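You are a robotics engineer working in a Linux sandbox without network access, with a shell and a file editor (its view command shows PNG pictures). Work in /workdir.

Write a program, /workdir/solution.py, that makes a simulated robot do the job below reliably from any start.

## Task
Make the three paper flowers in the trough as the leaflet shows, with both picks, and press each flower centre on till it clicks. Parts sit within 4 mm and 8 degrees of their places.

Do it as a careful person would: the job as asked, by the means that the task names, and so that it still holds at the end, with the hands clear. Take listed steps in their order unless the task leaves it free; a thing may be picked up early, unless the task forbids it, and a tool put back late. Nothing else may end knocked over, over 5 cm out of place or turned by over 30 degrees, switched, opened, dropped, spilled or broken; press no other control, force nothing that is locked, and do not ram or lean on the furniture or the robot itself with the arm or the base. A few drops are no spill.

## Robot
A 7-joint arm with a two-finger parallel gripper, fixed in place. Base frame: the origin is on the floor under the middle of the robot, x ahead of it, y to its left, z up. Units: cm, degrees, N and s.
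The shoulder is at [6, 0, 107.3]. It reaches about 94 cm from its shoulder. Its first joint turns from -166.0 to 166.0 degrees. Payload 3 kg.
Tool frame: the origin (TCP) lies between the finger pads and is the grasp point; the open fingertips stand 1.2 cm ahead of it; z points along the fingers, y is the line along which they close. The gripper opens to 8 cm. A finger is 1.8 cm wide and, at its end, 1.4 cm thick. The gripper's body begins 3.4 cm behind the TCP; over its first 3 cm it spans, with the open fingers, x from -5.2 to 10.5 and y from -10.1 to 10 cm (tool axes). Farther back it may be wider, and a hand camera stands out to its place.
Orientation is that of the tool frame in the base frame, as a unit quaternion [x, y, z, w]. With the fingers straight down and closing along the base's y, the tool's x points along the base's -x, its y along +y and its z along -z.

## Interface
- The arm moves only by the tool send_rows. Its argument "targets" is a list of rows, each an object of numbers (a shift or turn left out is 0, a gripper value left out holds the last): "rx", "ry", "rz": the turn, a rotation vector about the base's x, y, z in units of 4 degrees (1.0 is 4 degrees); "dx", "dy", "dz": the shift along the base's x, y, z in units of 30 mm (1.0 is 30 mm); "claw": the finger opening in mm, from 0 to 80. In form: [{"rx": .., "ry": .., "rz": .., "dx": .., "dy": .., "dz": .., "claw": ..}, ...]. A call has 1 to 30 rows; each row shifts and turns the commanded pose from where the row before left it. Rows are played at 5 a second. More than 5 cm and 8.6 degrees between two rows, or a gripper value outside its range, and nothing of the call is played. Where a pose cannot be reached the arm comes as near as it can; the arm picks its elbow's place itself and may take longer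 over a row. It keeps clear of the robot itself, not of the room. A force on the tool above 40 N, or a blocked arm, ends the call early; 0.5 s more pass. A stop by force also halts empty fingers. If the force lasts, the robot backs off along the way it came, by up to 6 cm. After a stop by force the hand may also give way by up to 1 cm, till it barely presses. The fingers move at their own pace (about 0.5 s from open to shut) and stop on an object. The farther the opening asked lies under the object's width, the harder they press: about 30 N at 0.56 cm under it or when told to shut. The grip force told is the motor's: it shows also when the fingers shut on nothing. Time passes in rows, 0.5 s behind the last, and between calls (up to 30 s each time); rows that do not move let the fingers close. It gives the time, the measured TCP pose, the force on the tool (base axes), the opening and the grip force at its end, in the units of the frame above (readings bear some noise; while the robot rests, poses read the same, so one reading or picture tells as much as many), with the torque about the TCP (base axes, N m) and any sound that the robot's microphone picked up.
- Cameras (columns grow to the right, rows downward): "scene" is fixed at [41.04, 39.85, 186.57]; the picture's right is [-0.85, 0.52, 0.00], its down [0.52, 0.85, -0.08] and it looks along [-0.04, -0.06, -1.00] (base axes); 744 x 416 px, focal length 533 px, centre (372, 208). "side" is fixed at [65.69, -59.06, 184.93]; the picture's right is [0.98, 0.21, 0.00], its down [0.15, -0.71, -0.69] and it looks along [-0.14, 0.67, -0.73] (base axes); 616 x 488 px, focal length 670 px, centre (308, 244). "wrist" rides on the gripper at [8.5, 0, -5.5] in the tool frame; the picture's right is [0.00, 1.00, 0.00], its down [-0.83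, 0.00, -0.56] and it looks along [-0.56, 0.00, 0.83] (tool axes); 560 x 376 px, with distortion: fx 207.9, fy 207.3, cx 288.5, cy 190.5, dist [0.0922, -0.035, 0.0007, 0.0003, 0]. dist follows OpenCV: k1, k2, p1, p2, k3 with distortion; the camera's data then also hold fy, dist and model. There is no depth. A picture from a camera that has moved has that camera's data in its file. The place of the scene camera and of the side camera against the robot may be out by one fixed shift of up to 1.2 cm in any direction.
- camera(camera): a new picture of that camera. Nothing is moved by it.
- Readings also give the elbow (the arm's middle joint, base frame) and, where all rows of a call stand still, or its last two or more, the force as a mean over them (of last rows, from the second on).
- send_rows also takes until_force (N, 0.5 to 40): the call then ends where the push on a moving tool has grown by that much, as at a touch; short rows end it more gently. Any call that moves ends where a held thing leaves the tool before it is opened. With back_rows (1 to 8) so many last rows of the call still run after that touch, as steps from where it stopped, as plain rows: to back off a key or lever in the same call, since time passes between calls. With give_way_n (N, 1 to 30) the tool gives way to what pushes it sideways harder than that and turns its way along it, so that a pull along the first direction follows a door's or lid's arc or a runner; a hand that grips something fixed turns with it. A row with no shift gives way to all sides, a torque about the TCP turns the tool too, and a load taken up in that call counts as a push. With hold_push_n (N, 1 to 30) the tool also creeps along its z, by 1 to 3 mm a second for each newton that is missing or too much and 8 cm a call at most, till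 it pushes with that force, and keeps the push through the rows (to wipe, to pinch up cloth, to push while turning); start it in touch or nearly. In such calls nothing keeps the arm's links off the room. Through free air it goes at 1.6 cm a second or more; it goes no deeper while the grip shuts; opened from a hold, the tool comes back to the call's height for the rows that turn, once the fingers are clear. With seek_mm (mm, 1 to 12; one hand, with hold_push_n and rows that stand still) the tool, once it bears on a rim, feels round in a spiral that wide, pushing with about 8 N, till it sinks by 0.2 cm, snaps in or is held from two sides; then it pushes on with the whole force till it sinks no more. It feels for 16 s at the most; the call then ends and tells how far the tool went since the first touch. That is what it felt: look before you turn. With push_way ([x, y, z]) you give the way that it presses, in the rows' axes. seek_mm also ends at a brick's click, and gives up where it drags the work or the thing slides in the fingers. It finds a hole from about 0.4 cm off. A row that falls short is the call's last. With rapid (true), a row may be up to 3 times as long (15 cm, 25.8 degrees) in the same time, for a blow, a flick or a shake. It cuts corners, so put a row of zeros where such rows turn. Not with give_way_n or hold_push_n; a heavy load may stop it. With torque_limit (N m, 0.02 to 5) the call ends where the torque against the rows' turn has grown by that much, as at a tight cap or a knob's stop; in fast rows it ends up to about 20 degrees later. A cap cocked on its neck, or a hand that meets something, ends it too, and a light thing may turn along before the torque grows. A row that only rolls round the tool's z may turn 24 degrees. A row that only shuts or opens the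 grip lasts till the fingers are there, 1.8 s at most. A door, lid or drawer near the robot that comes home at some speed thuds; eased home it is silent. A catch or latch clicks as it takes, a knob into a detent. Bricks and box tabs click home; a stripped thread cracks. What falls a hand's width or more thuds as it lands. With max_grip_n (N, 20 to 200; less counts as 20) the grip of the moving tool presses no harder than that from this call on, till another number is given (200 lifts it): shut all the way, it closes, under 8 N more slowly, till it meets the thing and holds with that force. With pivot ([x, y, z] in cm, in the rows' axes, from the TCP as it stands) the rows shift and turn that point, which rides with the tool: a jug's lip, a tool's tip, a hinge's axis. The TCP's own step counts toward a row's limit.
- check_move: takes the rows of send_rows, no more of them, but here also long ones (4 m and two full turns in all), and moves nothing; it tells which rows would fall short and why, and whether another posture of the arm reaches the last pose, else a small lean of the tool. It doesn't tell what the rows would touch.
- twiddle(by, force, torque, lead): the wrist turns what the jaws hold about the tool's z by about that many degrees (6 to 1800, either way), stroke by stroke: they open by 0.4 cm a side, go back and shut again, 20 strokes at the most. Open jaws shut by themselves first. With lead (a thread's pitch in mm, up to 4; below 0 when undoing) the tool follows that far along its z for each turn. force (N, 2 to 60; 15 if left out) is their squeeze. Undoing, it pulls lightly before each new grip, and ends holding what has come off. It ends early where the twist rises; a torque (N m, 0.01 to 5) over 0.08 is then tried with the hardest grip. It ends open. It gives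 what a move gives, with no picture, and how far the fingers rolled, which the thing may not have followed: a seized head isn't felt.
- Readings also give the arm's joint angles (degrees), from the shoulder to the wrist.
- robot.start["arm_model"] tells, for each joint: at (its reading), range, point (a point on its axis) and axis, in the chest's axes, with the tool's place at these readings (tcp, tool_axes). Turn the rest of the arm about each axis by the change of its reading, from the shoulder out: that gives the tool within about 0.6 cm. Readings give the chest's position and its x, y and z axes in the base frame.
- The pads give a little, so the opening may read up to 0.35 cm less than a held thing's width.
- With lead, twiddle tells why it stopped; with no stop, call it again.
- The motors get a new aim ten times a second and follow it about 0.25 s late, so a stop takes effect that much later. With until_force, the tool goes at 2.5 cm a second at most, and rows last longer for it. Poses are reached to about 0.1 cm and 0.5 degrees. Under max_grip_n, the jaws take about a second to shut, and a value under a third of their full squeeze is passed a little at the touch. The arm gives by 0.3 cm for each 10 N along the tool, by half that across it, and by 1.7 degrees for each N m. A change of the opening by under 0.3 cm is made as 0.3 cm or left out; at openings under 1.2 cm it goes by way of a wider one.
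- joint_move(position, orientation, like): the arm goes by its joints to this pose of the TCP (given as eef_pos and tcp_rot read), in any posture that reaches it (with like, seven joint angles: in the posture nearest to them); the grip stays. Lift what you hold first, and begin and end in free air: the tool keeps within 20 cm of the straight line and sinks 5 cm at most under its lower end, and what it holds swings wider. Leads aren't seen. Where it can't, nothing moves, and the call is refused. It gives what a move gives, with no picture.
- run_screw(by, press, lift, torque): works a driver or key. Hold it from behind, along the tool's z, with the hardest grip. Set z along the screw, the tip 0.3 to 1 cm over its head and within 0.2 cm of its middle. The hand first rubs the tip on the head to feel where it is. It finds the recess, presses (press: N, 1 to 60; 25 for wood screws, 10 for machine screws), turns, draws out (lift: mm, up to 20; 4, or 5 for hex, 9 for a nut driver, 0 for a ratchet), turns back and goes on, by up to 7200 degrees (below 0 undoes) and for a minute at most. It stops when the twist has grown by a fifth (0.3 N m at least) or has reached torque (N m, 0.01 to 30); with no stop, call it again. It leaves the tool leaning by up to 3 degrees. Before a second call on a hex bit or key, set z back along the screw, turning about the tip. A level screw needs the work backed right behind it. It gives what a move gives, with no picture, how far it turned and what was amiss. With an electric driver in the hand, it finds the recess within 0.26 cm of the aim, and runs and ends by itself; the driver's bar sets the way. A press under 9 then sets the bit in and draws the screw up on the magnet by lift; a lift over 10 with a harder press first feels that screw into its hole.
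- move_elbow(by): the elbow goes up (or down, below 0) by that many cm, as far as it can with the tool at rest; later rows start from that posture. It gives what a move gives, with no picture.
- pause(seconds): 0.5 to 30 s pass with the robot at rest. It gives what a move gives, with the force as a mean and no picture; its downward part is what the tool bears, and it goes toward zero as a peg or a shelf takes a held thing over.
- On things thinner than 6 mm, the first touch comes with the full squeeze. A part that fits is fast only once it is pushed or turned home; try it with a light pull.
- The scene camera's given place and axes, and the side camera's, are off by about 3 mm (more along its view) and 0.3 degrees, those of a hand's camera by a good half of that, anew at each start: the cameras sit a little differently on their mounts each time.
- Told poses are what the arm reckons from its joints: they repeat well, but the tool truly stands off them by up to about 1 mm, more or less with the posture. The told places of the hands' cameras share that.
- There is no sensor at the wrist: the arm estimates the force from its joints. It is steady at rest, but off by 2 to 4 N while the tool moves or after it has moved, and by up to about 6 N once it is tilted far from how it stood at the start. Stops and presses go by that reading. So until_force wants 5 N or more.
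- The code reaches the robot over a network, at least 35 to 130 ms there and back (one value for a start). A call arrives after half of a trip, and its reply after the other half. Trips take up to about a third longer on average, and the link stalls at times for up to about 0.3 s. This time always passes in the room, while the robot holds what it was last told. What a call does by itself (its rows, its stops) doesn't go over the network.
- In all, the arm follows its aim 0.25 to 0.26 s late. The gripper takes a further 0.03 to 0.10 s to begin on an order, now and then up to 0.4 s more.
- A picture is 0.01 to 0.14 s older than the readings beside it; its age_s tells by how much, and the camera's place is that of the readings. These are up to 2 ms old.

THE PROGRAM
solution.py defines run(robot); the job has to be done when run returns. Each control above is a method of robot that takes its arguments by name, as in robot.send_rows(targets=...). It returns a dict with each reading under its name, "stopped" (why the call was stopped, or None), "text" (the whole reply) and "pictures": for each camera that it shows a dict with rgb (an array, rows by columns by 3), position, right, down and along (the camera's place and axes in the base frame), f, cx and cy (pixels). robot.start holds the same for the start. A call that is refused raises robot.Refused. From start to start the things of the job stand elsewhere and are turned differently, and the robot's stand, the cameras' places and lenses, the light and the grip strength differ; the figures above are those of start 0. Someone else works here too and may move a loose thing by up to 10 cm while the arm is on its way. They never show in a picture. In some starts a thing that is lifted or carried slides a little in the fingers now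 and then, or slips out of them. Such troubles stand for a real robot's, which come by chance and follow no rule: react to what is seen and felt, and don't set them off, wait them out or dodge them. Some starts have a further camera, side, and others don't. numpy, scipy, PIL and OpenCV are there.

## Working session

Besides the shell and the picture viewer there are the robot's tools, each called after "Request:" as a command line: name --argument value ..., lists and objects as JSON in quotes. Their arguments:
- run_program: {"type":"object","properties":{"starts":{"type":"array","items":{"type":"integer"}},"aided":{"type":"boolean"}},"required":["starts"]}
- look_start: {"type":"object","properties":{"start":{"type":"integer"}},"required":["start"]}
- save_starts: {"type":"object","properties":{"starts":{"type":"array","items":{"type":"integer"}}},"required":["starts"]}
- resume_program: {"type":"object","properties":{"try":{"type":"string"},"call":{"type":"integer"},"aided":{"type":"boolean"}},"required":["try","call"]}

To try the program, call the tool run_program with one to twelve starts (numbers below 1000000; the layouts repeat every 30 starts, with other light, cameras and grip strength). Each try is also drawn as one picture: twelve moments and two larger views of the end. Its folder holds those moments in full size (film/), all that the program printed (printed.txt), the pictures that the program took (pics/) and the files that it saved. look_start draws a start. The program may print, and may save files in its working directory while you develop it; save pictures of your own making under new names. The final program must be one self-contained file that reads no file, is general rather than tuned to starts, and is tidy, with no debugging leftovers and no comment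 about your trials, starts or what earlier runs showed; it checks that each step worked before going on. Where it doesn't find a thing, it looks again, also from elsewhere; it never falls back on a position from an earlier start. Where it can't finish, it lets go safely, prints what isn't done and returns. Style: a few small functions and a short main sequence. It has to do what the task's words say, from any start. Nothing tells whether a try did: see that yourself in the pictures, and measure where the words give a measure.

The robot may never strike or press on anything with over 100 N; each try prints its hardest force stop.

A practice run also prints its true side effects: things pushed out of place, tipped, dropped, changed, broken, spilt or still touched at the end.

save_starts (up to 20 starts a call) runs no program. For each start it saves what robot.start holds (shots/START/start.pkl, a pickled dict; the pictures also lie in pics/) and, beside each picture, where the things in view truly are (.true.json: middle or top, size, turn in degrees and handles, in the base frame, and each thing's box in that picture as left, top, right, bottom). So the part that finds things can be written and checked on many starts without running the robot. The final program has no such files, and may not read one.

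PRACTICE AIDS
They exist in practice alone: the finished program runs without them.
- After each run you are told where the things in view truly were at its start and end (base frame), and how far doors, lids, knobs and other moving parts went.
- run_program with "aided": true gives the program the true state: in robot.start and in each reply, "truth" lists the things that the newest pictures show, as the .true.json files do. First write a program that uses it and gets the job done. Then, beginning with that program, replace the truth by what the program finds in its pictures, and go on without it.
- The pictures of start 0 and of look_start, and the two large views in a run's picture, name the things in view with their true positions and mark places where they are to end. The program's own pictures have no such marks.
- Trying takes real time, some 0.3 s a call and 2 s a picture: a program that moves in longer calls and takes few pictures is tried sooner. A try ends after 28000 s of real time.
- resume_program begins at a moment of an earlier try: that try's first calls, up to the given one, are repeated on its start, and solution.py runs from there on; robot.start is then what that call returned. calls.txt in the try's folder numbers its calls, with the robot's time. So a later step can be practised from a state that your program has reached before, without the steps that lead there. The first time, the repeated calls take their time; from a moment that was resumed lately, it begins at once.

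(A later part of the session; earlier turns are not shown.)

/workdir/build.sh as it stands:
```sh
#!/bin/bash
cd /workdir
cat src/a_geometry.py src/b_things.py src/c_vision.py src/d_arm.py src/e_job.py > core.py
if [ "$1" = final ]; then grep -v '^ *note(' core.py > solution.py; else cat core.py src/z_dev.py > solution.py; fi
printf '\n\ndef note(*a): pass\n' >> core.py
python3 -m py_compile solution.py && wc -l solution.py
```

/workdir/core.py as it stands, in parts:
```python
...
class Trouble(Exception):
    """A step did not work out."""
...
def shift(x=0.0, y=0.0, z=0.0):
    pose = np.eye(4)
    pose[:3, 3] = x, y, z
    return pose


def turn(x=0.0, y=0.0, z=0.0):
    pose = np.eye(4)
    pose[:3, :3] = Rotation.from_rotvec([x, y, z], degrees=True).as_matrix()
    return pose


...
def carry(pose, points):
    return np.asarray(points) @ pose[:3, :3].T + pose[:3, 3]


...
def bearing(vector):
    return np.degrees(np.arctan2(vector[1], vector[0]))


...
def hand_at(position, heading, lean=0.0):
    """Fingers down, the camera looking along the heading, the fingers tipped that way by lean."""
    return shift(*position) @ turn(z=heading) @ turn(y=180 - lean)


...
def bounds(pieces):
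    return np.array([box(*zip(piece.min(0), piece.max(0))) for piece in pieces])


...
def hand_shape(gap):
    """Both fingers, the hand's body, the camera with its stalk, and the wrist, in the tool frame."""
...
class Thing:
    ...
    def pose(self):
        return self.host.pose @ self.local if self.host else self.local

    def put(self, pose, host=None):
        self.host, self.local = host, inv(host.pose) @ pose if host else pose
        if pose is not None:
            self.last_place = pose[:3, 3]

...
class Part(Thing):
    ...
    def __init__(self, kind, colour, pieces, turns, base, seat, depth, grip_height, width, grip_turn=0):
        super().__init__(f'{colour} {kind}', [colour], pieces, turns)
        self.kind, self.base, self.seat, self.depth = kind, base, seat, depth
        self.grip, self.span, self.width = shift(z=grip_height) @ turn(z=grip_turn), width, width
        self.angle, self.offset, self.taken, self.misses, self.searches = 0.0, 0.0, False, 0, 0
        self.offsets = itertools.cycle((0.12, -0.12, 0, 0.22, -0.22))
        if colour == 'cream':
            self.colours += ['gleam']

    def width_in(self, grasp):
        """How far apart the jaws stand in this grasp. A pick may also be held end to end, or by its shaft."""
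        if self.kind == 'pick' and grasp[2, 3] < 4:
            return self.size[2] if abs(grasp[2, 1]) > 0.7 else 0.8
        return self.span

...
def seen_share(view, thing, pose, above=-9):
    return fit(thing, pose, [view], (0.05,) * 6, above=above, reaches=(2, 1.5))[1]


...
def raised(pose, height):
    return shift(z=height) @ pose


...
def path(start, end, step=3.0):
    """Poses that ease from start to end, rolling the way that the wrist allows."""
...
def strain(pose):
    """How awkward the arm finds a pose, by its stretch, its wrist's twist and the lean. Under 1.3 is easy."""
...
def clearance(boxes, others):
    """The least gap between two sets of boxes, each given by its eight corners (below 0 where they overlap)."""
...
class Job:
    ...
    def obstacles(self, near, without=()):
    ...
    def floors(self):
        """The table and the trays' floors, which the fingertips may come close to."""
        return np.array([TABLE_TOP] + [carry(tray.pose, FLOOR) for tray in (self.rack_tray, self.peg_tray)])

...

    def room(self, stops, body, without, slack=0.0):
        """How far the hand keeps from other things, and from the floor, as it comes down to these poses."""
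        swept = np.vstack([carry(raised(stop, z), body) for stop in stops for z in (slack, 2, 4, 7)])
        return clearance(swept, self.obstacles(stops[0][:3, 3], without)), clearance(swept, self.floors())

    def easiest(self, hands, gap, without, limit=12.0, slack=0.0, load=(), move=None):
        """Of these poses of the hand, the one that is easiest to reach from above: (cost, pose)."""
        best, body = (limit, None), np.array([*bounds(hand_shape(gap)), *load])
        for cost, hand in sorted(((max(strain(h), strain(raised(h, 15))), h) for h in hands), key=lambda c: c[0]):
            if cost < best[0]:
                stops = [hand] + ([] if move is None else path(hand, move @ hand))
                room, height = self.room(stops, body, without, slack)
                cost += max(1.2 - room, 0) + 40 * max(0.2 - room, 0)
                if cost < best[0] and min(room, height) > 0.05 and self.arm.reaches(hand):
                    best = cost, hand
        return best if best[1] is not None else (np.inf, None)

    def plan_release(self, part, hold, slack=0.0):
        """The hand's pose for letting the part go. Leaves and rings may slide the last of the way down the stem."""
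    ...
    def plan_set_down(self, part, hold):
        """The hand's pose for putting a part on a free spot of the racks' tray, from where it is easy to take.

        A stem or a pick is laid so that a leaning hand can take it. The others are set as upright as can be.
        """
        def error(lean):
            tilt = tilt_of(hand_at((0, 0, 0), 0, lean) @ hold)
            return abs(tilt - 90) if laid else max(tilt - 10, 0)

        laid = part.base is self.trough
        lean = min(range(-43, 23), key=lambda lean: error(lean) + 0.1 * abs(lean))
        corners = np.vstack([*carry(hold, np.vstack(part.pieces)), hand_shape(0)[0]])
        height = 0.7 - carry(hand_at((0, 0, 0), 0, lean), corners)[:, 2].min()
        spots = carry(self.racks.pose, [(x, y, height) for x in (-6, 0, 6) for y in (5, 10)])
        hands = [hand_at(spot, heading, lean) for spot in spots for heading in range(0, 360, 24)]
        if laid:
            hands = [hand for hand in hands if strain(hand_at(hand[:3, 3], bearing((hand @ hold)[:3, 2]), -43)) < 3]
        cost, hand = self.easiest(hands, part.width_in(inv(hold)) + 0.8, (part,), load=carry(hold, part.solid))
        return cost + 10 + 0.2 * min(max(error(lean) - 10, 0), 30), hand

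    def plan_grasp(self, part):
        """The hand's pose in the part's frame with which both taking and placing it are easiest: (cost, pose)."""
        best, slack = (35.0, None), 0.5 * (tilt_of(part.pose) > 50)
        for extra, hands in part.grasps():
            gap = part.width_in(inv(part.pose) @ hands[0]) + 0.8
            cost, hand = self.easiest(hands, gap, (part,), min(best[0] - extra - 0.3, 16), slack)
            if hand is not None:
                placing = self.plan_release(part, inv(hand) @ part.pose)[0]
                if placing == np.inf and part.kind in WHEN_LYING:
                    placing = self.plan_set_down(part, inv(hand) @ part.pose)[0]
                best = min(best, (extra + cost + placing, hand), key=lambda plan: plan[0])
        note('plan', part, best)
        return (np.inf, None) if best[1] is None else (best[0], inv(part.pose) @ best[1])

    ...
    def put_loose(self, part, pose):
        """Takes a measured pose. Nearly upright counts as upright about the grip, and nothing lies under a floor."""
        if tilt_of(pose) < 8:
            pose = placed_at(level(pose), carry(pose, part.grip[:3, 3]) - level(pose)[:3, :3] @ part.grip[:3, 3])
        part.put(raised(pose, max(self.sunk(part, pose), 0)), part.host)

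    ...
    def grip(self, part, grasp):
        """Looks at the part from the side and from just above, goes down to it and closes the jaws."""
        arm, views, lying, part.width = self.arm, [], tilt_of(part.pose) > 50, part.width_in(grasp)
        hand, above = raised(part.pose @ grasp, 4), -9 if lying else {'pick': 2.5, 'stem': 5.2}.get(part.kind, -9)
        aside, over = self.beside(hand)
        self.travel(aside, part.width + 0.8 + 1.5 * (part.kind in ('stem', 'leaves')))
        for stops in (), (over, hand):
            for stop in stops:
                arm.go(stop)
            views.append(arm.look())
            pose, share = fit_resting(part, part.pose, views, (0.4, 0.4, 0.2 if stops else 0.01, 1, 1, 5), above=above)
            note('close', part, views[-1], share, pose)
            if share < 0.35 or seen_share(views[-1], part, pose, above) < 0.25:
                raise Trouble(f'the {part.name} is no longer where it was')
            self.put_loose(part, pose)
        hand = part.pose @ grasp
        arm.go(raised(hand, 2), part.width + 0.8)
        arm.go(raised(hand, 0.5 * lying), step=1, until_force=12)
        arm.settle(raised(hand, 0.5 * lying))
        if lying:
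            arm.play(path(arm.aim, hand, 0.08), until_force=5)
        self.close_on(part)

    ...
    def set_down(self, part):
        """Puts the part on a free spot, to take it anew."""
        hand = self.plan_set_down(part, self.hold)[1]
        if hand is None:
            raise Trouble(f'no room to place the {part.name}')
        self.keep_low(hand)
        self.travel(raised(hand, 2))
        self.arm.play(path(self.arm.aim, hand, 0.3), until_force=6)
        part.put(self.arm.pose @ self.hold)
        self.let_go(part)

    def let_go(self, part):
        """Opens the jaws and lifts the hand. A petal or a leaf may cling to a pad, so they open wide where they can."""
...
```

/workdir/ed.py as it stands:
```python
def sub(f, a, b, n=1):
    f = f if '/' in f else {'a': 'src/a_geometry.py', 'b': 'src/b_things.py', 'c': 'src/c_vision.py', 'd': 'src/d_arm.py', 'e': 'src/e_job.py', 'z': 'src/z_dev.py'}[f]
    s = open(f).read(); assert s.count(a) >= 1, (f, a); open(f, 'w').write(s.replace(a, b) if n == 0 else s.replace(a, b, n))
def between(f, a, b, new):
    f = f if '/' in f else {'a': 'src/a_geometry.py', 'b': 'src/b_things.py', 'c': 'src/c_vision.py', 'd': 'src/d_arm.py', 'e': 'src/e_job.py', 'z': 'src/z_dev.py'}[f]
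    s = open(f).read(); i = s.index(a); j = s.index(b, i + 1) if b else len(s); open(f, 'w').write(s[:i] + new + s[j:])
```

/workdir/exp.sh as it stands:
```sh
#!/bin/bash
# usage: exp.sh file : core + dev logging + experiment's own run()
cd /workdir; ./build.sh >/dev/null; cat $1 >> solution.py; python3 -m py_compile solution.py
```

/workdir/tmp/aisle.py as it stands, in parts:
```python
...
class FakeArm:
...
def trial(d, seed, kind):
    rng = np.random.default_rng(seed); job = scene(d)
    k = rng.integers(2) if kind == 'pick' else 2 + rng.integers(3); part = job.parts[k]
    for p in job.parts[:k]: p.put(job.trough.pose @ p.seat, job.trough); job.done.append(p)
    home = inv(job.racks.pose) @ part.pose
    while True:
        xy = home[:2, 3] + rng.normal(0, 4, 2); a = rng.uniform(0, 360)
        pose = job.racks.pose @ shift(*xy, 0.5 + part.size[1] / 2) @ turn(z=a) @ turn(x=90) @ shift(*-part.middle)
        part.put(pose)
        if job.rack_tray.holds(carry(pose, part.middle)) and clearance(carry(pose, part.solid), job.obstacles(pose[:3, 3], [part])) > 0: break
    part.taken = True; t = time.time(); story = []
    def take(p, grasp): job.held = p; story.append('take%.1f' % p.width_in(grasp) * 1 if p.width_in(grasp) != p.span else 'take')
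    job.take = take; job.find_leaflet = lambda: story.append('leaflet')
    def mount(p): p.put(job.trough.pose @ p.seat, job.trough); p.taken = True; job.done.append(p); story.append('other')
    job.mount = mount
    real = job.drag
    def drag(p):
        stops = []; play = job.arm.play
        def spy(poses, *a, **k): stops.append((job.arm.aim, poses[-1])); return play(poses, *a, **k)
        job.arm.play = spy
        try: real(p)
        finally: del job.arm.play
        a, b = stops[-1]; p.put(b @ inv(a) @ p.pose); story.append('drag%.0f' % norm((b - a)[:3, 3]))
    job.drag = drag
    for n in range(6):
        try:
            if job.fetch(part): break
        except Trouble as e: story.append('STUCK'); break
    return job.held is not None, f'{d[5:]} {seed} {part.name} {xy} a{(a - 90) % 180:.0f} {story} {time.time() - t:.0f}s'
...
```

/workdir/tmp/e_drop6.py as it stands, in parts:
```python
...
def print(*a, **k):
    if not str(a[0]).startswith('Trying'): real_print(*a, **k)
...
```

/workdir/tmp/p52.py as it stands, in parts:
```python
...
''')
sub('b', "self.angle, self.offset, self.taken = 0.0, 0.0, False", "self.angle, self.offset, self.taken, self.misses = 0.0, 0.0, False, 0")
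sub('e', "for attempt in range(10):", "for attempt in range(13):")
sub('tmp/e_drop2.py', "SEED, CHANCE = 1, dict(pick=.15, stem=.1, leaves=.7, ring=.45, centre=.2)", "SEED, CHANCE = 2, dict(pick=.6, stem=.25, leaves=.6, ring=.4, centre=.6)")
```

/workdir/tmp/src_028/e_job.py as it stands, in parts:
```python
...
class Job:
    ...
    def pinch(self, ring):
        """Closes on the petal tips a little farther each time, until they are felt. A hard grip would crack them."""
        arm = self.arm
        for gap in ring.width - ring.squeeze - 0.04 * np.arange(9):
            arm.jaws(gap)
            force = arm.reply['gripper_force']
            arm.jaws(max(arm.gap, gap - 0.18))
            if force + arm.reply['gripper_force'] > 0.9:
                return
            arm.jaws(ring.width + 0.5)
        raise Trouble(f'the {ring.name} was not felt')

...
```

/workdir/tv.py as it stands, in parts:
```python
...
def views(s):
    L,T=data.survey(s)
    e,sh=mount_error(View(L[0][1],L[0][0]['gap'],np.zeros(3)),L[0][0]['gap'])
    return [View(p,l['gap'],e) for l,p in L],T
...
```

View /workdir/tmp/v.png

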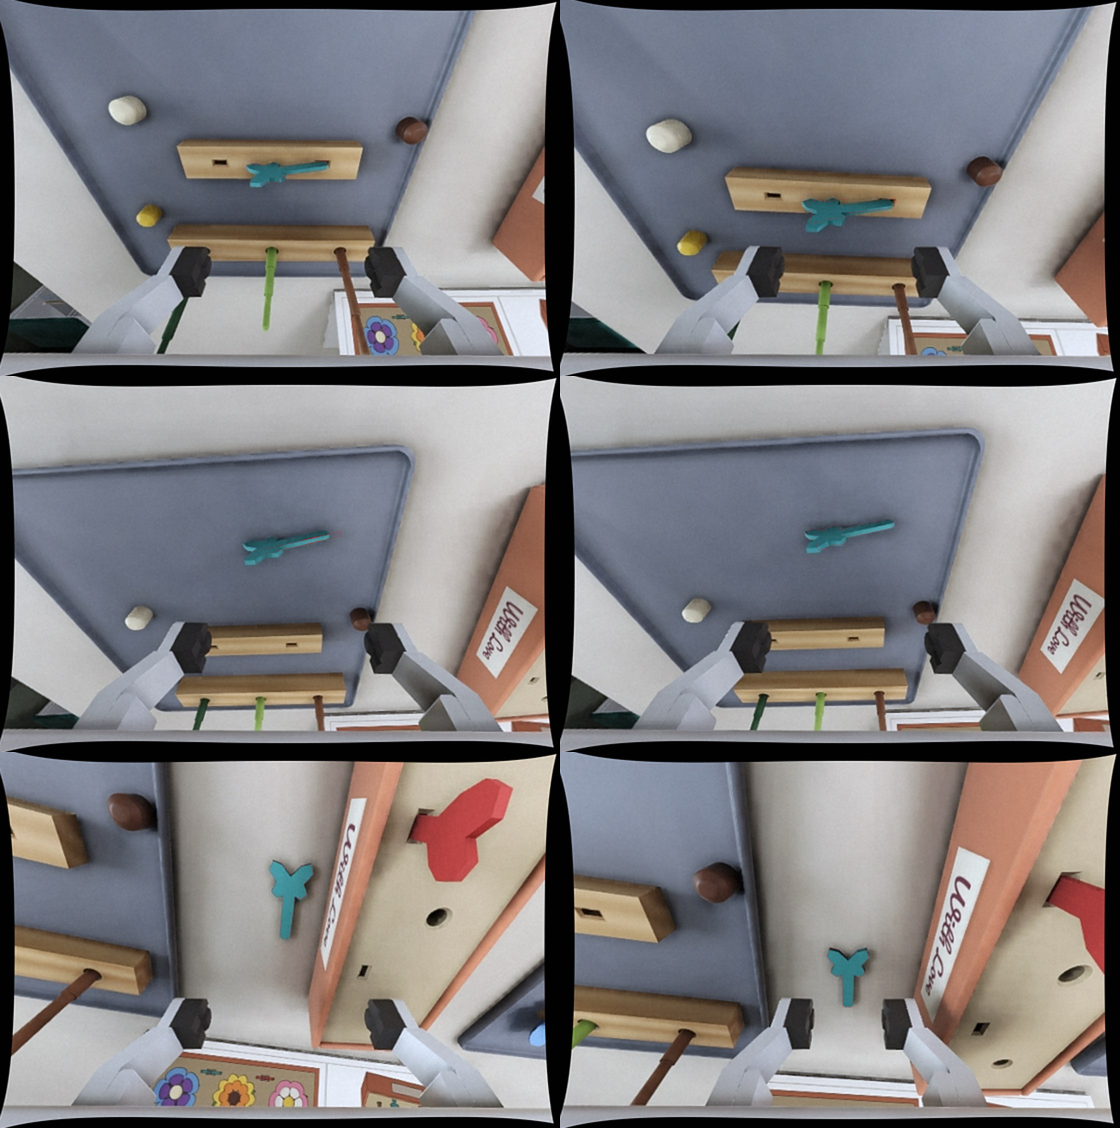

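```bash
cd /workdir && sed -n 377,523p runs/078_start208/log.txt | grep -v 'found\|racks\|^tray' | cut -c1-190; sed -n '/^def fit_resting/,/^def locate/p;/^def seen_share/,/^$/p' src/c_vision.py
```

```text
#832 PLAN teal pick 5.51 heading -34 lean 43
    #834 t631 n3 [67.77  4.61 91.65] h38 j22 e[-0.14 -0.07 -0.05] F[-0.6, 0.2, -2.0] gap 8.0 0.0
    #835 t636 n24 [63.79 -3.93 91.66] h-35 j11 e[-0.1  -0.05 -0.04] F[-0.7, 1.7, 0.2] gap 3.56 0.2
    #836 t638 n4 [63.85 -3.91 80.92] h-35 j10 e[-0.04 -0.03 -0.05] F[-1.0, 1.8, -2.0] gap 3.56 0.1
 p87 close teal pick 0.90 [63.59  4.81 75.86] yaw 56.0 tilt 91.7 
    #838 t639 n3 [67.82  1.85 80.92] h-34 j12 e[-0.04 -0.04 -0.05] F[0.2, 2.6, -1.0] gap 3.56 0.2
    #839 t640 n1 [67.79  1.88 80.9 ] h-35 j12 e[-0.07 -0.01 -0.07] F[0.1, 2.7, -1.3] gap 3.56 0.1
 p88 close teal pick 0.85 [63.56  4.8  75.8 ] yaw 55.5 tilt 90.0 
    #841 t641 n1 [67.72  1.83 78.96] h-35 j11 e[-0.07 -0.07 -0.09] F[-0.9, 2.2, -1.0] gap 3.56 0.1
    #842 t642 n2 [67.71  1.81 77.53] h-35 j11 e[-0.08 -0.09 -0.02] F[-0.5, 1.8, -1.8] gap 3.56 0.0
    #843 t645 n9 [67.75  1.85 77.51] h-35 j11 e[-0.04 -0.05 -0.04] F[0.5, 1.1, -1.7] gap 3.56 0.0
    #844 t647 n7 [67.74  1.88 77.03] h-35 j11 e[-0.05 -0.02 -0.02] F[1.5, -0.3, -1.0] gap 3.56 0.0
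    #845 t648 n1 [67.75  1.88 77.04] h-35 j11 e[-0.04 -0.02 -0.01] F[1.4, -0.2, -1.0] gap 2.67 17.1
 p89 rest teal pick 0.98 [3.14 0.08 4.31] change [ 0.14  0.08 -0.  ] 
    #847 t650 n5 [67.74  1.85 80.75] h-35 j13 e[-0.05 -0.05  0.  ] F[-1.2, 0.6, -1.5] gap 2.67 17.4
    #849 t654 n11 [65.88  9.05 80.75] h10 j25 e[-0.03 -0.02  0.  ] F[0.2, 2.4, -1.0] gap 2.67 17.4
    #850 t655 n5 [65.84  9.03 94.75] h10 j28 e[-0.07 -0.04 -0.06] F[-1.0, 2.5, -1.4] gap 2.67 17.6
    #851 t657 n13 [57.36 18.07 96.8 ] h22 j32 e[0. 0. 0.] F[-0.2, 3.7, 0.4] gap 1.56 0.1 heard: thud stopped in row 8: the held thing left the tool; the commanded pose is now the measured on
    #852 t659 n4 [52.8  23.   98.02] h26 j35 e[0.   0.07 0.02] F[-0.4, -0.6, -1.1] gap 1.56 0.1
 p90 held teal pick 0.00 [3.14 0.08 4.31] change [0. 0. 0.] [ 0.  0. -0.] 
TROUBLE the teal pick is not in the hand
 p91 held teal pick 0.00 [3.14 0.08 4.31] change [0. 0. 0.] [ 0.  0. -0.] 
    #855 t662 n1 [52.84 22.97 98.02] h26 j35 e[0.04 0.04 0.02] F[-0.4, -0.6, -1.0] gap 3.56 0.2
    #856 t664 n4 [ 52.81  22.97 101.  ] h26 j35 e[ 0.01  0.04 -0.  ] F[-0.3, 0.1, -0.9] gap 3.56 0.0
    #857 t664 n1 [ 52.81  22.97 101.  ] h26 j35 e[ 0.01  0.04 -0.  ] F[-0.2, 0.3, -0.9] gap 3.56 0.1
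    #858 t667 n9 [ 70.55   5.11 100.99] h5 j22 e[ 0.01 -0.02 -0.01] F[-1.8, 2.9, -1.2] gap 8.0 0.0
    #860 t670 n7 [61.02  6.29 95.1 ] h-30 j19 e[ 0.03 -0.01  0.1 ] F[0.3, 0.5, 0.5] gap 8.0 0.0
    #862 t673 n15 [61.25  2.89 94.99] h40 j23 e[-0.03 -0.01 -0.01] F[-0.9, 2.7, -1.7] gap 8.0 0.1
    #864 t683 n11 [65.48 21.69 91.69] h-14 j20 e[ 0.03  0.02 -0.01] F[-0.7, 0.8, 0.0] gap 8.0 0.0
    #865 t684 n3 [65.47 21.75 83.01] h-14 j17 e[0.02 0.08 0.01] F[-0.8, -1.4, -0.8] gap 8.0 0.1
    #867 t685 n3 [65.47 21.64 91.76] h-14 j22 e[ 0.02 -0.03  0.06] F[-1.5, 1.9, -1.3] gap 8.0 0.0
    #868 t689 n15 [64.45 24.27 91.73] h56 j33 e[0.01 0.01 0.03] F[0.6, 1.6, -0.6] gap 8.0 0.0
    #869 t690 n3 [64.45 24.25 82.99] h56 j28 e[ 0.01 -0.01 -0.01] F[-1.2, 1.8, -0.3] gap 8.0 0.0
 p96 close teal pick 0.85 [64.85 24.27 75.05] yaw -39.3 tilt 88.7 
#871 PLAN teal pick 14.43 heading -39 lean 0
    #872 t692 n3 [64.39 24.29 91.68] h56 j34 e[-0.05  0.03 -0.02] F[-0.3, -1.1, -1.7] gap 8.0 0.0
    #873 t697 n20 [67.48 27.46 91.75] h-39 j15 e[-0.   -0.01  0.05] F[-0.9, -1.3, -0.2] gap 6.6 0.1
    #874 t698 n4 [67.48 27.46 80.23] h-39 j14 e[-0.   -0.01  0.07] F[-2.0, 1.2, -1.1] gap 6.6 0.1
 p97 close teal pick 0.00 [64.85 24.27 75.16] yaw -39.3 tilt 88.7 
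TROUBLE the teal pick is no longer where it was
    #876 t701 n10 [67.46 27.46 94.57] h-39 j16 e[-0.02 -0.01  0.07] F[-2.6, 0.2, -1.6] gap 6.6 0.1
    #877 t704 n9 [ 70.5    5.11 101.02] h5 j20 e[-0.06 -0.01  0.02] F[0.2, -0.3, -1.2] gap 7.98 0.1
    #879 t707 n8 [62.   24.91 95.03] h-12 j22 e[ 0.05 -0.01  0.03] F[-0.8, 0.8, -0.8] gap 7.98 0.0
    #881 t711 n15 [63.2  21.73 95.05] h57 j32 e[-0.05 -0.03  0.05] F[-0.2, 3.8, -0.1] gap 7.98 0.0
    #883 t720 n15 [65.33 21.48 91.73] h-14 j18 e[-0.01  0.    0.03] F[-2.7, 1.1, -0.9] gap 7.98 0.1
    #884 t721 n3 [65.33 21.5  83.01] h-14 j15 e[-0.01  0.02  0.01] F[-1.2, 2.9, -0.3] gap 7.98 0.0
    #886 t722 n3 [65.25 21.45 91.67] h-14 j19 e[-0.09 -0.03 -0.03] F[0.2, 2.6, -2.5] gap 7.98 0.1
    #887 t726 n15 [64.31 24.11 91.69] h56 j30 e[-0.03  0.04 -0.01] F[0.3, 2.3, 1.0] gap 7.98 0.0
    #888 t727 n3 [64.33 24.1  83.01] h56 j27 e[-0.01  0.03  0.01] F[0.1, 0.9, -0.6] gap 7.98 0.1
 p102 close teal pick 0.83 [64.83 24.27 75.12] yaw -39.3 tilt 89.0 
#890 PLAN teal pick 14.45 heading -39 lean 0
    #891 t729 n3 [64.29 24.08 91.69] h56 j31 e[-0.05  0.01 -0.01] F[-3.0, 0.2, -3.4] gap 7.98 0.0
    #892 t734 n20 [67.5  27.53 91.73] h-39 j13 e[0.05 0.05 0.03] F[-0.8, -0.6, -1.2] gap 6.65 0.1
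    #893 t735 n4 [67.41 27.48 80.17] h-39 j12 e[-0.04  0.    0.03] F[0.4, 0.9, -1.0] gap 6.65 0.0
 p103 close teal pick 0.00 [64.83 24.27 75.16] yaw -39.3 tilt 89.0 
TROUBLE the teal pick is no longer where it was
    #895 t738 n10 [67.44 27.5  94.55] h-39 j14 e[-0.01  0.02  0.05] F[-1.0, -0.1, -1.4] gap 6.65 0.1
    #896 t741 n9 [ 70.5    5.08 101.04] h4 j18 e[-0.05 -0.04  0.04] F[-1.0, 0.4, -2.3] gap 7.96 0.1
    #898 t744 n8 [61.94 24.92 94.99] h-12 j20 e[ 0.01  0.   -0.01] F[-2.7, -0.1, 0.8] gap 7.96 0.1
    #900 t748 n15 [63.23 21.77 95.02] h57 j29 e[-0.    0.    0.02] F[-1.7, 3.0, 0.5] gap 7.96 0.1
    #902 t756 n15 [65.33 21.46 91.73] h-14 j18 e[-0.02 -0.01  0.03] F[-1.5, -0.2, 1.1] gap 7.96 0.0
    #903 t758 n3 [65.32 21.45 83.05] h-14 j15 e[-0.03 -0.02  0.05] F[-1.3, -0.2, 0.7] gap 7.96 0.0
    #905 t759 n3 [65.31 21.45 91.73] h-14 j17 e[-0.04 -0.02  0.03] F[-1.3, -0.6, -1.3] gap 7.96 0.0
    #906 t763 n15 [64.39 24.04 91.71] h56 j28 e[ 0.04 -0.02  0.01] F[-0.3, 2.6, -2.1] gap 7.96 0.1
    #907 t764 n3 [64.36 24.08 83.07] h56 j25 e[0.01 0.02 0.07] F[-0.5, 1.4, -0.9] gap 7.96 0.0
 p108 close teal pick 0.85 [64.85 24.27 75.09] yaw -39.2 tilt 89.1 
#909 PLAN teal pick 14.44 heading -39 lean 0
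#912 PLAN teal pick 11.49 heading 51 lean 0
#914 PLAN teal pick 13.51 heading -39 lean 0
#917 PLAN teal pick 13.52 heading -39 lean 0
#918 PLAN teal pick 11.48 heading 51 lean 0
#920 PLAN teal pick 13.98 heading 141 lean 12
#923 PLAN teal pick 13.97 heading 141 lean 12
#925 PLAN teal pick 13.52 heading -39 lean 0
#927 PLAN teal pick 14.24 heading 141 lean 0
    #928 t773 n3 [64.36 24.01 91.74] h56 j29 e[ 0.01 -0.05  0.04] F[-0.4, 1.5, -2.1] gap 7.96 0.0
    #929 t778 n20 [63.98 23.18 91.73] h-40 j13 e[ 0.01 -0.01  0.03] F[-1.6, 0.4, -1.3] gap 0.0 3.8
    #930 t780 n5 [63.96 23.22 79.45] h-40 j11 e[-0.01  0.03 -0.08] F[-0.1, 0.0, -0.6] gap 0.0 3.5
    #931 t781 n2 [63.96 23.17 77.53] h-40 j10 e[-0.01 -0.02  0.  ] F[0.8, 0.1, 0.1] gap 0.0 3.0
    #932 t784 n22 [64.03 23.18 76.52] h-40 j10 e[0. 0. 0.] F[-1.1, -1.7, -0.2] gap 0.0 3.8 stopped in row 14: the force on the tool changed by as much as was asked; the commanded pose now li
    #933 t785 n1 [63.99 23.17 76.52] h-40 j10 e[-0.04 -0.01  0.15] F[-2.8, -2.3, 3.2] gap 0.0 4.0
    #934 t789 n14 [67.84 23.99 76.52] h-40 j10 e[-0.11  0.01  0.15] F[-1.2, 0.3, 3.8] gap 0.0 3.5
    #935 t790 n5 [67.91 24.   80.4 ] h-40 j10 e[-0.04  0.02  0.03] F[-2.2, 0.0, -1.2] gap 0.0 3.8
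    #936 t793 n10 [67.92 23.97 94.56] h-40 j12 e[-0.03 -0.01  0.06] F[0.9, -0.2, -1.2] gap 0.0 3.9
    #937 t796 n9 [ 70.43   5.06 101.06] h4 j14 e[-0.09 -0.03  0.06] F[1.1, 1.3, -0.1] gap 8.0 0.0
    #939 t798 n8 [61.9  24.97 94.99] h-13 j20 e[-0.04  0.05 -0.01] F[0.4, 0.6, -1.8] gap 8.0 0.1
    #941 t802 n15 [63.19 21.84 94.98] h57 j28 e[-0.05  0.07 -0.02] F[-1.4, -0.5, -0.1] gap 8.0 0.0
    #943 t811 n15 [68.82 22.25 91.68] h-14 j13 e[-0.09 -0.01 -0.02] F[-0.7, 2.6, 1.1] gap 8.0 0.0
    #944 t812 n3 [68.82 22.3  83.05] h-14 j13 e[-0.09  0.04  0.05] F[-1.7, 1.0, 0.3] gap 8.0 0.0
    #946 t814 n3 [68.88 22.3  91.69] h-14 j14 e[-0.03  0.04 -0.01] F[0.8, -0.5, -0.8] gap 8.0 0.1
    #947 t818 n15 [67.88 24.87 91.69] h56 j26 e[-0.05  0.01 -0.01] F[-0.7, 1.8, -0.8] gap 8.0 0.1
    #948 t819 n3 [67.85 24.87 82.99] h56 j24 e[-0.08  0.01 -0.01] F[-1.8, 0.3, -0.3] gap 8.0 0.0
 p113 close teal pick 0.91 [68.36 25.02 75.02] yaw -39.5 tilt 88.1 
#952 PLAN teal pick 11.47 heading 51 lean 0
    #953 t821 n3 [67.85 24.87 91.68] h56 j27 e[-0.08  0.01 -0.02] F[-1.7, 2.5, -2.9] gap 8.0 0.1
    #954 t822 n3 [59.66 25.53 91.68] h50 j29 e[-0.09 -0.02 -0.02] F[0.6, 0.4, -1.3] gap 4.51 0.0
    #955 t824 n4 [59.68 25.6  82.34] h50 j24 e[-0.07  0.05  0.06] F[-0.4, -1.5, -0.5] gap 3.5 0.0
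 p114 close teal pick 0.96 [68.33 24.93 75.18] yaw -41.4 tilt 87.6 
    #957 t826 n3 [65.1  21.06 82.26] h51 j22 e[-0.06 -0.06 -0.02] F[-0.8, -0.2, 0.6] gap 3.5 0.1
    #958 t826 n1 [65.16 21.19 80.38] h51 j21 e[-0.    0.07  0.1 ] F[-0.1, 0.9, -2.4] gap 3.5 0.0
 p115 close teal pick 0.94 [68.33 25.02 75.12] yaw -39.2 tilt 88.9 
    #960 t827 n1 [65.07 21.07 78.19] h51 j20 e[-0.06 -0.03 -0.02] F[0.1, -0.1, -0.6] gap 3.5 0.1
    #961 t829 n2 [65.08 21.16 76.73] h51 j19 e[-0.05  0.06  0.02] F[-0.9, 1.9, -1.4] gap 3.5 0.0
    #962 t831 n9 [65.06 21.12 76.76] h51 j19 e[-0.07  0.02  0.05] F[0.5, 1.4, -0.7] gap 3.5 0.1
    #963 t833 n7 [65.04 21.12 76.52] h51 j19 e[0. 0. 0.] F[1.4, 0.2, 0.1] gap 3.5 0.1 stopped in row 6: the force on the tool changed by as much as was asked; the commanded pose now lies on 
    #964 t834 n1 [65.05 21.13 76.54] h51 j19 e[0.01 0.01 0.02] F[0.9, 0.6, 0.2] gap 1.61 0.0
 p116 rest teal pick 0.42 [-4.7  -0.43  1.47] change [ 0.36 -0.43 -0.  ] 
TROUBLE the jaws missed the teal pick
def fit_resting(thing, pose, views, spread, reaches=(8, 5, 3, 2), **options):
    """A fit for a thing whose height is known about as well as pictures tell it: each of the two counts half."""
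    known = fit(thing, pose, views, (*spread[:2], 0.002, *spread[3:]), reaches=reaches, **options)[0]
    free, share = fit(thing, known, views, spread, reaches=(2, 1.5, 1.5), **options)
    return placed_at(free, (known + free)[:3, 3] / 2), share


def seen_share(view, thing, pose, above=-9):
def seen_share(view, thing, pose, above=-9):
    return fit(thing, pose, [view], (0.05,) * 6, above=above, reaches=(2, 1.5))[1]
    return fit(thing, pose, [view], (0.05,) * 6, above=above, reaches=(2, 1.5))[1]



def slide(view, thing, pose, radius, ignore=False):
    """Shifts the pose sideways to where its silhouette best covers the thing's colour; gives a score too."""
    middle = carry(pose, thing.middle)
    polygons = [view.project(carry(pose, piece)) for piece in thing.pieces]
    band, reach = int(np.clip(0.6 * view.scale(middle), 3, 8)), int(radius * view.scale(middle)) + 1
    corner = np.floor(np.vstack(polygons).min(0)) - band - 1
    size = np.int32(np.vstack(polygons).max(0) - corner) + band + 2
    if size.max() > 900:
        return 0.0, pose
    inside = filled([uv - corner for uv in polygons], size[::-1])
    around = grown(inside, band) & ~grown(inside, 1)
    like = np.float32(np.where(view.hidden | ignore, 0.2, view.likeness(thing.colours)))
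    window = cv2.warpAffine(like, np.c_[np.eye(2), reach - corner], size + 2 * reach, borderValue=0.2)
    scores = cv2.matchTemplate(window, np.float32(inside / max(inside.sum(), 1) - around / around.sum()), cv2.TM_CCORR)
    _, score, _, best = cv2.minMaxLoc(scores)
    return score, shift(*(view.at_height(view.project(middle) + best - reach, middle[2]) - middle)) @ pose


def merit(view, thing, pose, share, ignore=False):
    """How well the thing matches at this pose, by its edges, its colour and its dark marks: 0 to 1."""
    score = share * slide(view, thing, pose, 0, ignore)[0]
    if thing.marks:
        spots = view.project(carry(pose, [mark.mean(0) for mark in thing.marks]))
        score *= np.clip(1.4 - 1.2 * sample(view.hsv[..., 2], spots[None]).mean(), 0.1, 1)
    return score


def find(view, thing, rests, near, radius, spread, ignore=False):
    """The best match within radius of near, for the thing resting in one of these ways: (merit, pose)."""
    height = np.mean([carry(rest, thing.middle)[2] for rest in rests])
    blur = max(np.sort(thing.size)[1] * view.scale([*near[:2], height]) / 3, 1.5)
    like = np.float32(view.likeness(thing.colours) * ~(view.hidden | ignore))
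    blobs = cv2.GaussianBlur(like, (0, 0), blur) - 0.7 * cv2.GaussianBlur(like, (0, 0), 2.5 * blur)
    peaks = np.argwhere((blobs == cv2.dilate(blobs, np.ones((int(3 * blur),) * 2))) & (blobs > 0.03))
    spots = [view.at_height((u, v), height) for v, u in sorted(peaks, key=lambda peak: -blobs[tuple(peak)])]
    matches = []
    for spot in [spot for spot in spots if norm(spot[:2] - near[:2]) < radius][:8]:
        for reach in thing.size.max() / 2, thing.size.max() / 5:
            poses = [shift(*(spot - carry(rest, thing.middle))[:2]) @ rest for rest in rests]
            tries = sorted((slide(view, thing, pose, reach, ignore) for pose in poses), key=lambda t: -t[0])
            spot = carry(tries[0][1], thing.middle)
        matches += tries[:2]
    results = [(0.0, None)]
    for _, pose in sorted(matches, key=lambda match: -match[0])[:6]:
        pose, share = fit(thing, pose, [view], spread)
        if norm((carry(pose, thing.middle) - near)[:2]) < radius + 3:
            results.append((merit(view, thing, pose, share, ignore), pose))
    return max(results, key=lambda result: result[0])


def locate(part, views, near, radius, caught=False):
```

```bash
cd /workdir && cat > tmp/p76.py <<'EOF'
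import sys; sys.path.insert(0, '.')
from ed import *
between('e', '    def room(', '    def easiest(', '''    def room(self, stops, body, without, slack=0.0):
        """How far the hand keeps from other things, and from the floor, as it comes down to these poses.

        It is taken to stop short of them by slack, of which all but the fingertips get only a little.
        """
        swept = np.array([[carry(raised(stop, z), body) for stop in stops] for z in (min(slack, 0.25), 2, 4, 7)])
        swept[0, :, :2, :, 2] += max(slack - 0.25, 0)
        swept = swept.reshape(-1, 8, 3)
        return clearance(swept, self.obstacles(stops[0][:3, 3], without)), clearance(swept, self.floors())

''')
between('e', '''        corners = np.vstack([*carry(hold, np.vstack(part.pieces))''', '    def plan_grasp(', '''        leaning, load = hand_at((0, 0, 0), 0, lean), carry(hold, part.solid)
        height = 0.7 - carry(leaning, np.vstack([*carry(hold, np.vstack(part.pieces)), hand_shape(0)[0]]))[:, 2].min()
        spots = carry(self.racks.pose, [(x, y, height) for x in (-7, -3.5, 0, 3.5, 7) for y in (5, 8, 11)])
        hands = [hand_at(spot, heading, lean) for spot in spots for heading in range(0, 360, 20)]
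        if laid:
            lying = leaning @ hold
            later = inv(leaning) @ hand_at(carry(lying, (0, 0, 5)) + (0, 0, 1.5), bearing(lying[:3, 2]), -43)
            hands = [hand for hand in hands if strain(hand @ later) < 3]
            load = np.r_[load, carry(later, bounds(hand_shape(part.span + 0.8)))]
        cost, hand = self.easiest(hands, part.width_in(inv(hold)) + 0.8, (part,), load=load)
        return cost + 10 + 5 * min(part.set_downs, 2) + 0.2 * min(max(error(lean) - 10, 0), 30), hand

''')
sub('e', '''        part.put(self.arm.pose @ self.hold)
        self.let_go(part)
''', '''        part.put(self.arm.pose @ self.hold)
        part.set_downs += 1
        self.let_go(part)
''')
sub('b', "        self.angle, self.offset, self.taken, self.misses, self.searches = 0.0, 0.0, False, 0, 0\n",
         "        self.angle, self.offset, self.taken = 0.0, 0.0, False\n        self.misses = self.searches = self.set_downs = 0\n")
sub('e', '''            if share < 0.35 or seen_share(views[-1], part, pose, above) < 0.25:
                raise Trouble(f'the {part.name} is no longer where it was')
            self.put_loose(part, pose)
''', '''            if share >= 0.35 and seen_share(views[-1], part, pose, above) >= 0.25:
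                self.put_loose(part, pose)
            elif stops or not lying:
                raise Trouble(f'the {part.name} is no longer where it was')
''')
EOF
python3 tmp/p76.py && ./build.sh && OMP_NUM_THREADS=1 timeout 570 python3 tmp/aisle.py pick 66 | grep -v "\['take[0-9.]*'\]"
```

```text
1605 solution.py
ok   066_start192 0 teal pick [ 9.72 -2.96] a67 ['drag3', 'take0.8'] 7s
ok   066_start195 2 teal pick [ 9.95 -1.45] a66 ['drag3', 'take'] 5s
ok   066_start198 5 teal pick [ 5.6  -4.79] a154 ['drag8', 'drag4', 'take'] 10s
ok   066_start203 10 teal pick [ 3.13 -3.34] a144 ['drag3', 'drag2', 'drag8', 'take5.7'] 9s
ok   077_start217 20 teal pick [ 1.57 -4.94] a21 ['drag5', 'take5.7'] 7s
FAIL 066_start192 22 teal pick [ 1.12 -5.35] a145 ['drag2', 'drag5', 'drag5', 'drag5', 'drag5', 'drag5'] 18s
ok   077_start207 36 red pick [-1.48 -3.59] a141 ['other', 'drag4', 'take0.8'] 8s
ok   077_start208 37 red pick [-3.23 -5.12] a163 ['other', 'drag5', 'take5.7'] 3s
ok   066_start192 44 teal pick [9.23 2.17] a149 ['drag2', 'take5.7'] 10s
ok   066_start195 46 teal pick [ 4.61 -3.92] a128 ['drag4', 'drag3', 'take0.8'] 7s
ok   066_start200 51 red pick [-2.79 -4.4 ] a20 ['other', 'drag12', 'take0.8'] 3s
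FAIL 077_start217 64 teal pick [ 5.21 -5.88] a25 ['STUCK'] 2s
64 of 66
```

```bash
cd /workdir && python3 - <<'EOF'
s = open('tmp/aisle.py').read()
i = s.index('    def take(p, grasp)'); j = s.index('\n', i)
s = s[:i] + '''    def take(p, grasp):
        story.append('take%.1f' % p.width_in(grasp) if p.width_in(grasp) != p.span else 'take')
        if job.plan_release(p, inv(grasp), .25)[1] is not None: job.held = p; return
        hand = job.plan_set_down(p, inv(grasp))[1]; pose = hand @ inv(grasp); p.set_downs += 1; story.append('down')
        p.put(shift(*carry(pose, p.middle)[:2], 75.5 + p.size[1] / 2) @ turn(z=bearing(pose[:3, 2]) + 90) @ turn(x=90) @ shift(*-p.middle))''' + s[j:]
s = s.replace("range(6)", "range(9)")
open('tmp/aisle.py', 'w').write(s)
EOF
OMP_NUM_THREADS=1 timeout 280 python3 tmp/aisle.py pick 66 | grep -v "\['take[0-9.]*', 'down', 'take'\]"; OMP_NUM_THREADS=1 timeout 290 python3 tmp/aisle.py stem 22
```

```text
ok   066_start192 0 teal pick [ 9.72 -2.96] a67 ['drag3', 'take0.8', 'down', 'take'] 15s
ok   066_start195 2 teal pick [ 9.95 -1.45] a66 ['drag3', 'take', 'down', 'take'] 13s
ok   066_start198 5 teal pick [ 5.6  -4.79] a154 ['drag8', 'drag4', 'take', 'down', 'take'] 19s
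ok   066_start199 6 red pick [-5.79 -3.39] a13 ['take5.7', 'down', 'take0.8', 'down', 'take'] 10s
ok   066_start203 10 teal pick [ 3.13 -3.34] a144 ['drag3', 'drag2', 'drag8', 'take5.7', 'down', 'take'] 18s
ok   077_start217 20 teal pick [ 1.57 -4.94] a21 ['drag5', 'take5.7', 'down', 'take'] 14s
FAIL 066_start192 22 teal pick [ 1.12 -5.35] a145 ['drag2', 'drag5', 'drag5', 'drag5', 'drag5', 'drag5', 'drag5', 'drag5', 'drag5'] 20s
ok   077_start207 36 red pick [-1.48 -3.59] a141 ['other', 'drag4', 'take0.8', 'down', 'take'] 10s
ok   077_start208 37 red pick [-3.23 -5.12] a163 ['other', 'drag5', 'take5.7', 'down', 'take'] 8s
ok   066_start192 44 teal pick [9.23 2.17] a149 ['drag2', 'take5.7', 'down', 'take'] 16s
ok   066_start195 46 teal pick [ 4.61 -3.92] a128 ['drag4', 'drag3', 'take0.8', 'down', 'take'] 11s
ok   066_start200 51 red pick [-2.79 -4.4 ] a20 ['other', 'drag12', 'take0.8', 'down', 'take'] 6s
ok   077_start207 58 teal pick [ 3.63 -3.45] a180 ['take5.7', 'down', 'take0.8', 'down', 'take'] 11s
FAIL 077_start217 64 teal pick [ 5.21 -5.88] a25 ['STUCK'] 2s
64 of 66
```

```bash
cd /workdir && cat > tmp/ts.py <<'EOF'
import sys; sys.path.insert(0, 'tmp'); sys.path.insert(0, '.')
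from aisle import *
from multiprocessing import Pool
D = [d for d in sorted(glob.glob('runs/077_*') + glob.glob('runs/066_*')) if 'done 17' in open(d + '/printed.txt').read()]
def one(s): return trial(D[s % len(D)], s, 'stem')
with Pool(2) as pool:
    for ok, s in pool.imap_unordered(one, range(16)): print(ok, s, flush=True)
EOF
OMP_NUM_THREADS=1 timeout 500 python3 tmp/ts.py
```

```text
True 066_start192 0 light green stem [-0.64 -5.26] a3 ['take', 'down', 'take'] 30s
False 066_start193 1 light brown stem [  3.59 -11.74] a4 ['other', 'drag3', 'drag3', 'drag3', 'drag3', 'drag3', 'drag3', 'drag3', 'drag3'] 45s
True 066_start195 2 light green stem [ 2.51 -4.69] a36 ['take', 'down', 'take'] 21s
True 066_start197 4 light green stem [-5.67 -4.6 ] a154 ['take', 'down', 'take'] 18s
False 066_start198 5 light green stem [  0.06 -11.86] a8 ['drag5', 'drag5', 'drag5', 'drag5', 'drag5', 'drag5', 'drag5', 'drag5', 'drag5'] 20s
False 066_start199 6 light brown stem [  4.25 -12.83] a13 ['other', 'drag8', 'drag5', 'drag8', 'drag5', 'drag5', 'drag8', 'drag5', 'drag5'] 13s
True 066_start200 7 light green stem [-1.39 -5.89] a8 ['drag8', 'take'] 21s
True 066_start201 8 light green stem [-5.26 -2.78] a129 ['take'] 6s
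True 066_start196 3 light green stem [  0.23 -13.3 ] a3 ['drag2', 'take', 'down', 'take'] 142s
True 066_start203 10 light green stem [-0.39 -5.25] a19 ['take', 'down', 'take'] 18s
False 077_start204 11 dark green stem [ -1.98 -12.88] a164 ['other', 'other', 'STUCK'] 1s
False 077_start205 12 light brown stem [  2.31 -12.98] a15 ['other', 'STUCK'] 1s
True 077_start206 13 light green stem [-4.43 -4.66] a157 ['take', 'down', 'take'] 29s
True 077_start207 14 dark green stem [-6.17 -4.38] a4 ['take', 'down', 'take'] 26s
True 066_start202 9 light brown stem [  5.46 -13.31] a5 ['other', 'drag3', 'take', 'down', 'take'] 146s
True 077_start208 15 light green stem [ 4.68 -5.07] a171 ['take', 'down', 'take'] 22s
```

```bash
cd /workdir && ./exp.sh tmp/e_drop6.py
```

```text
(no output)
```

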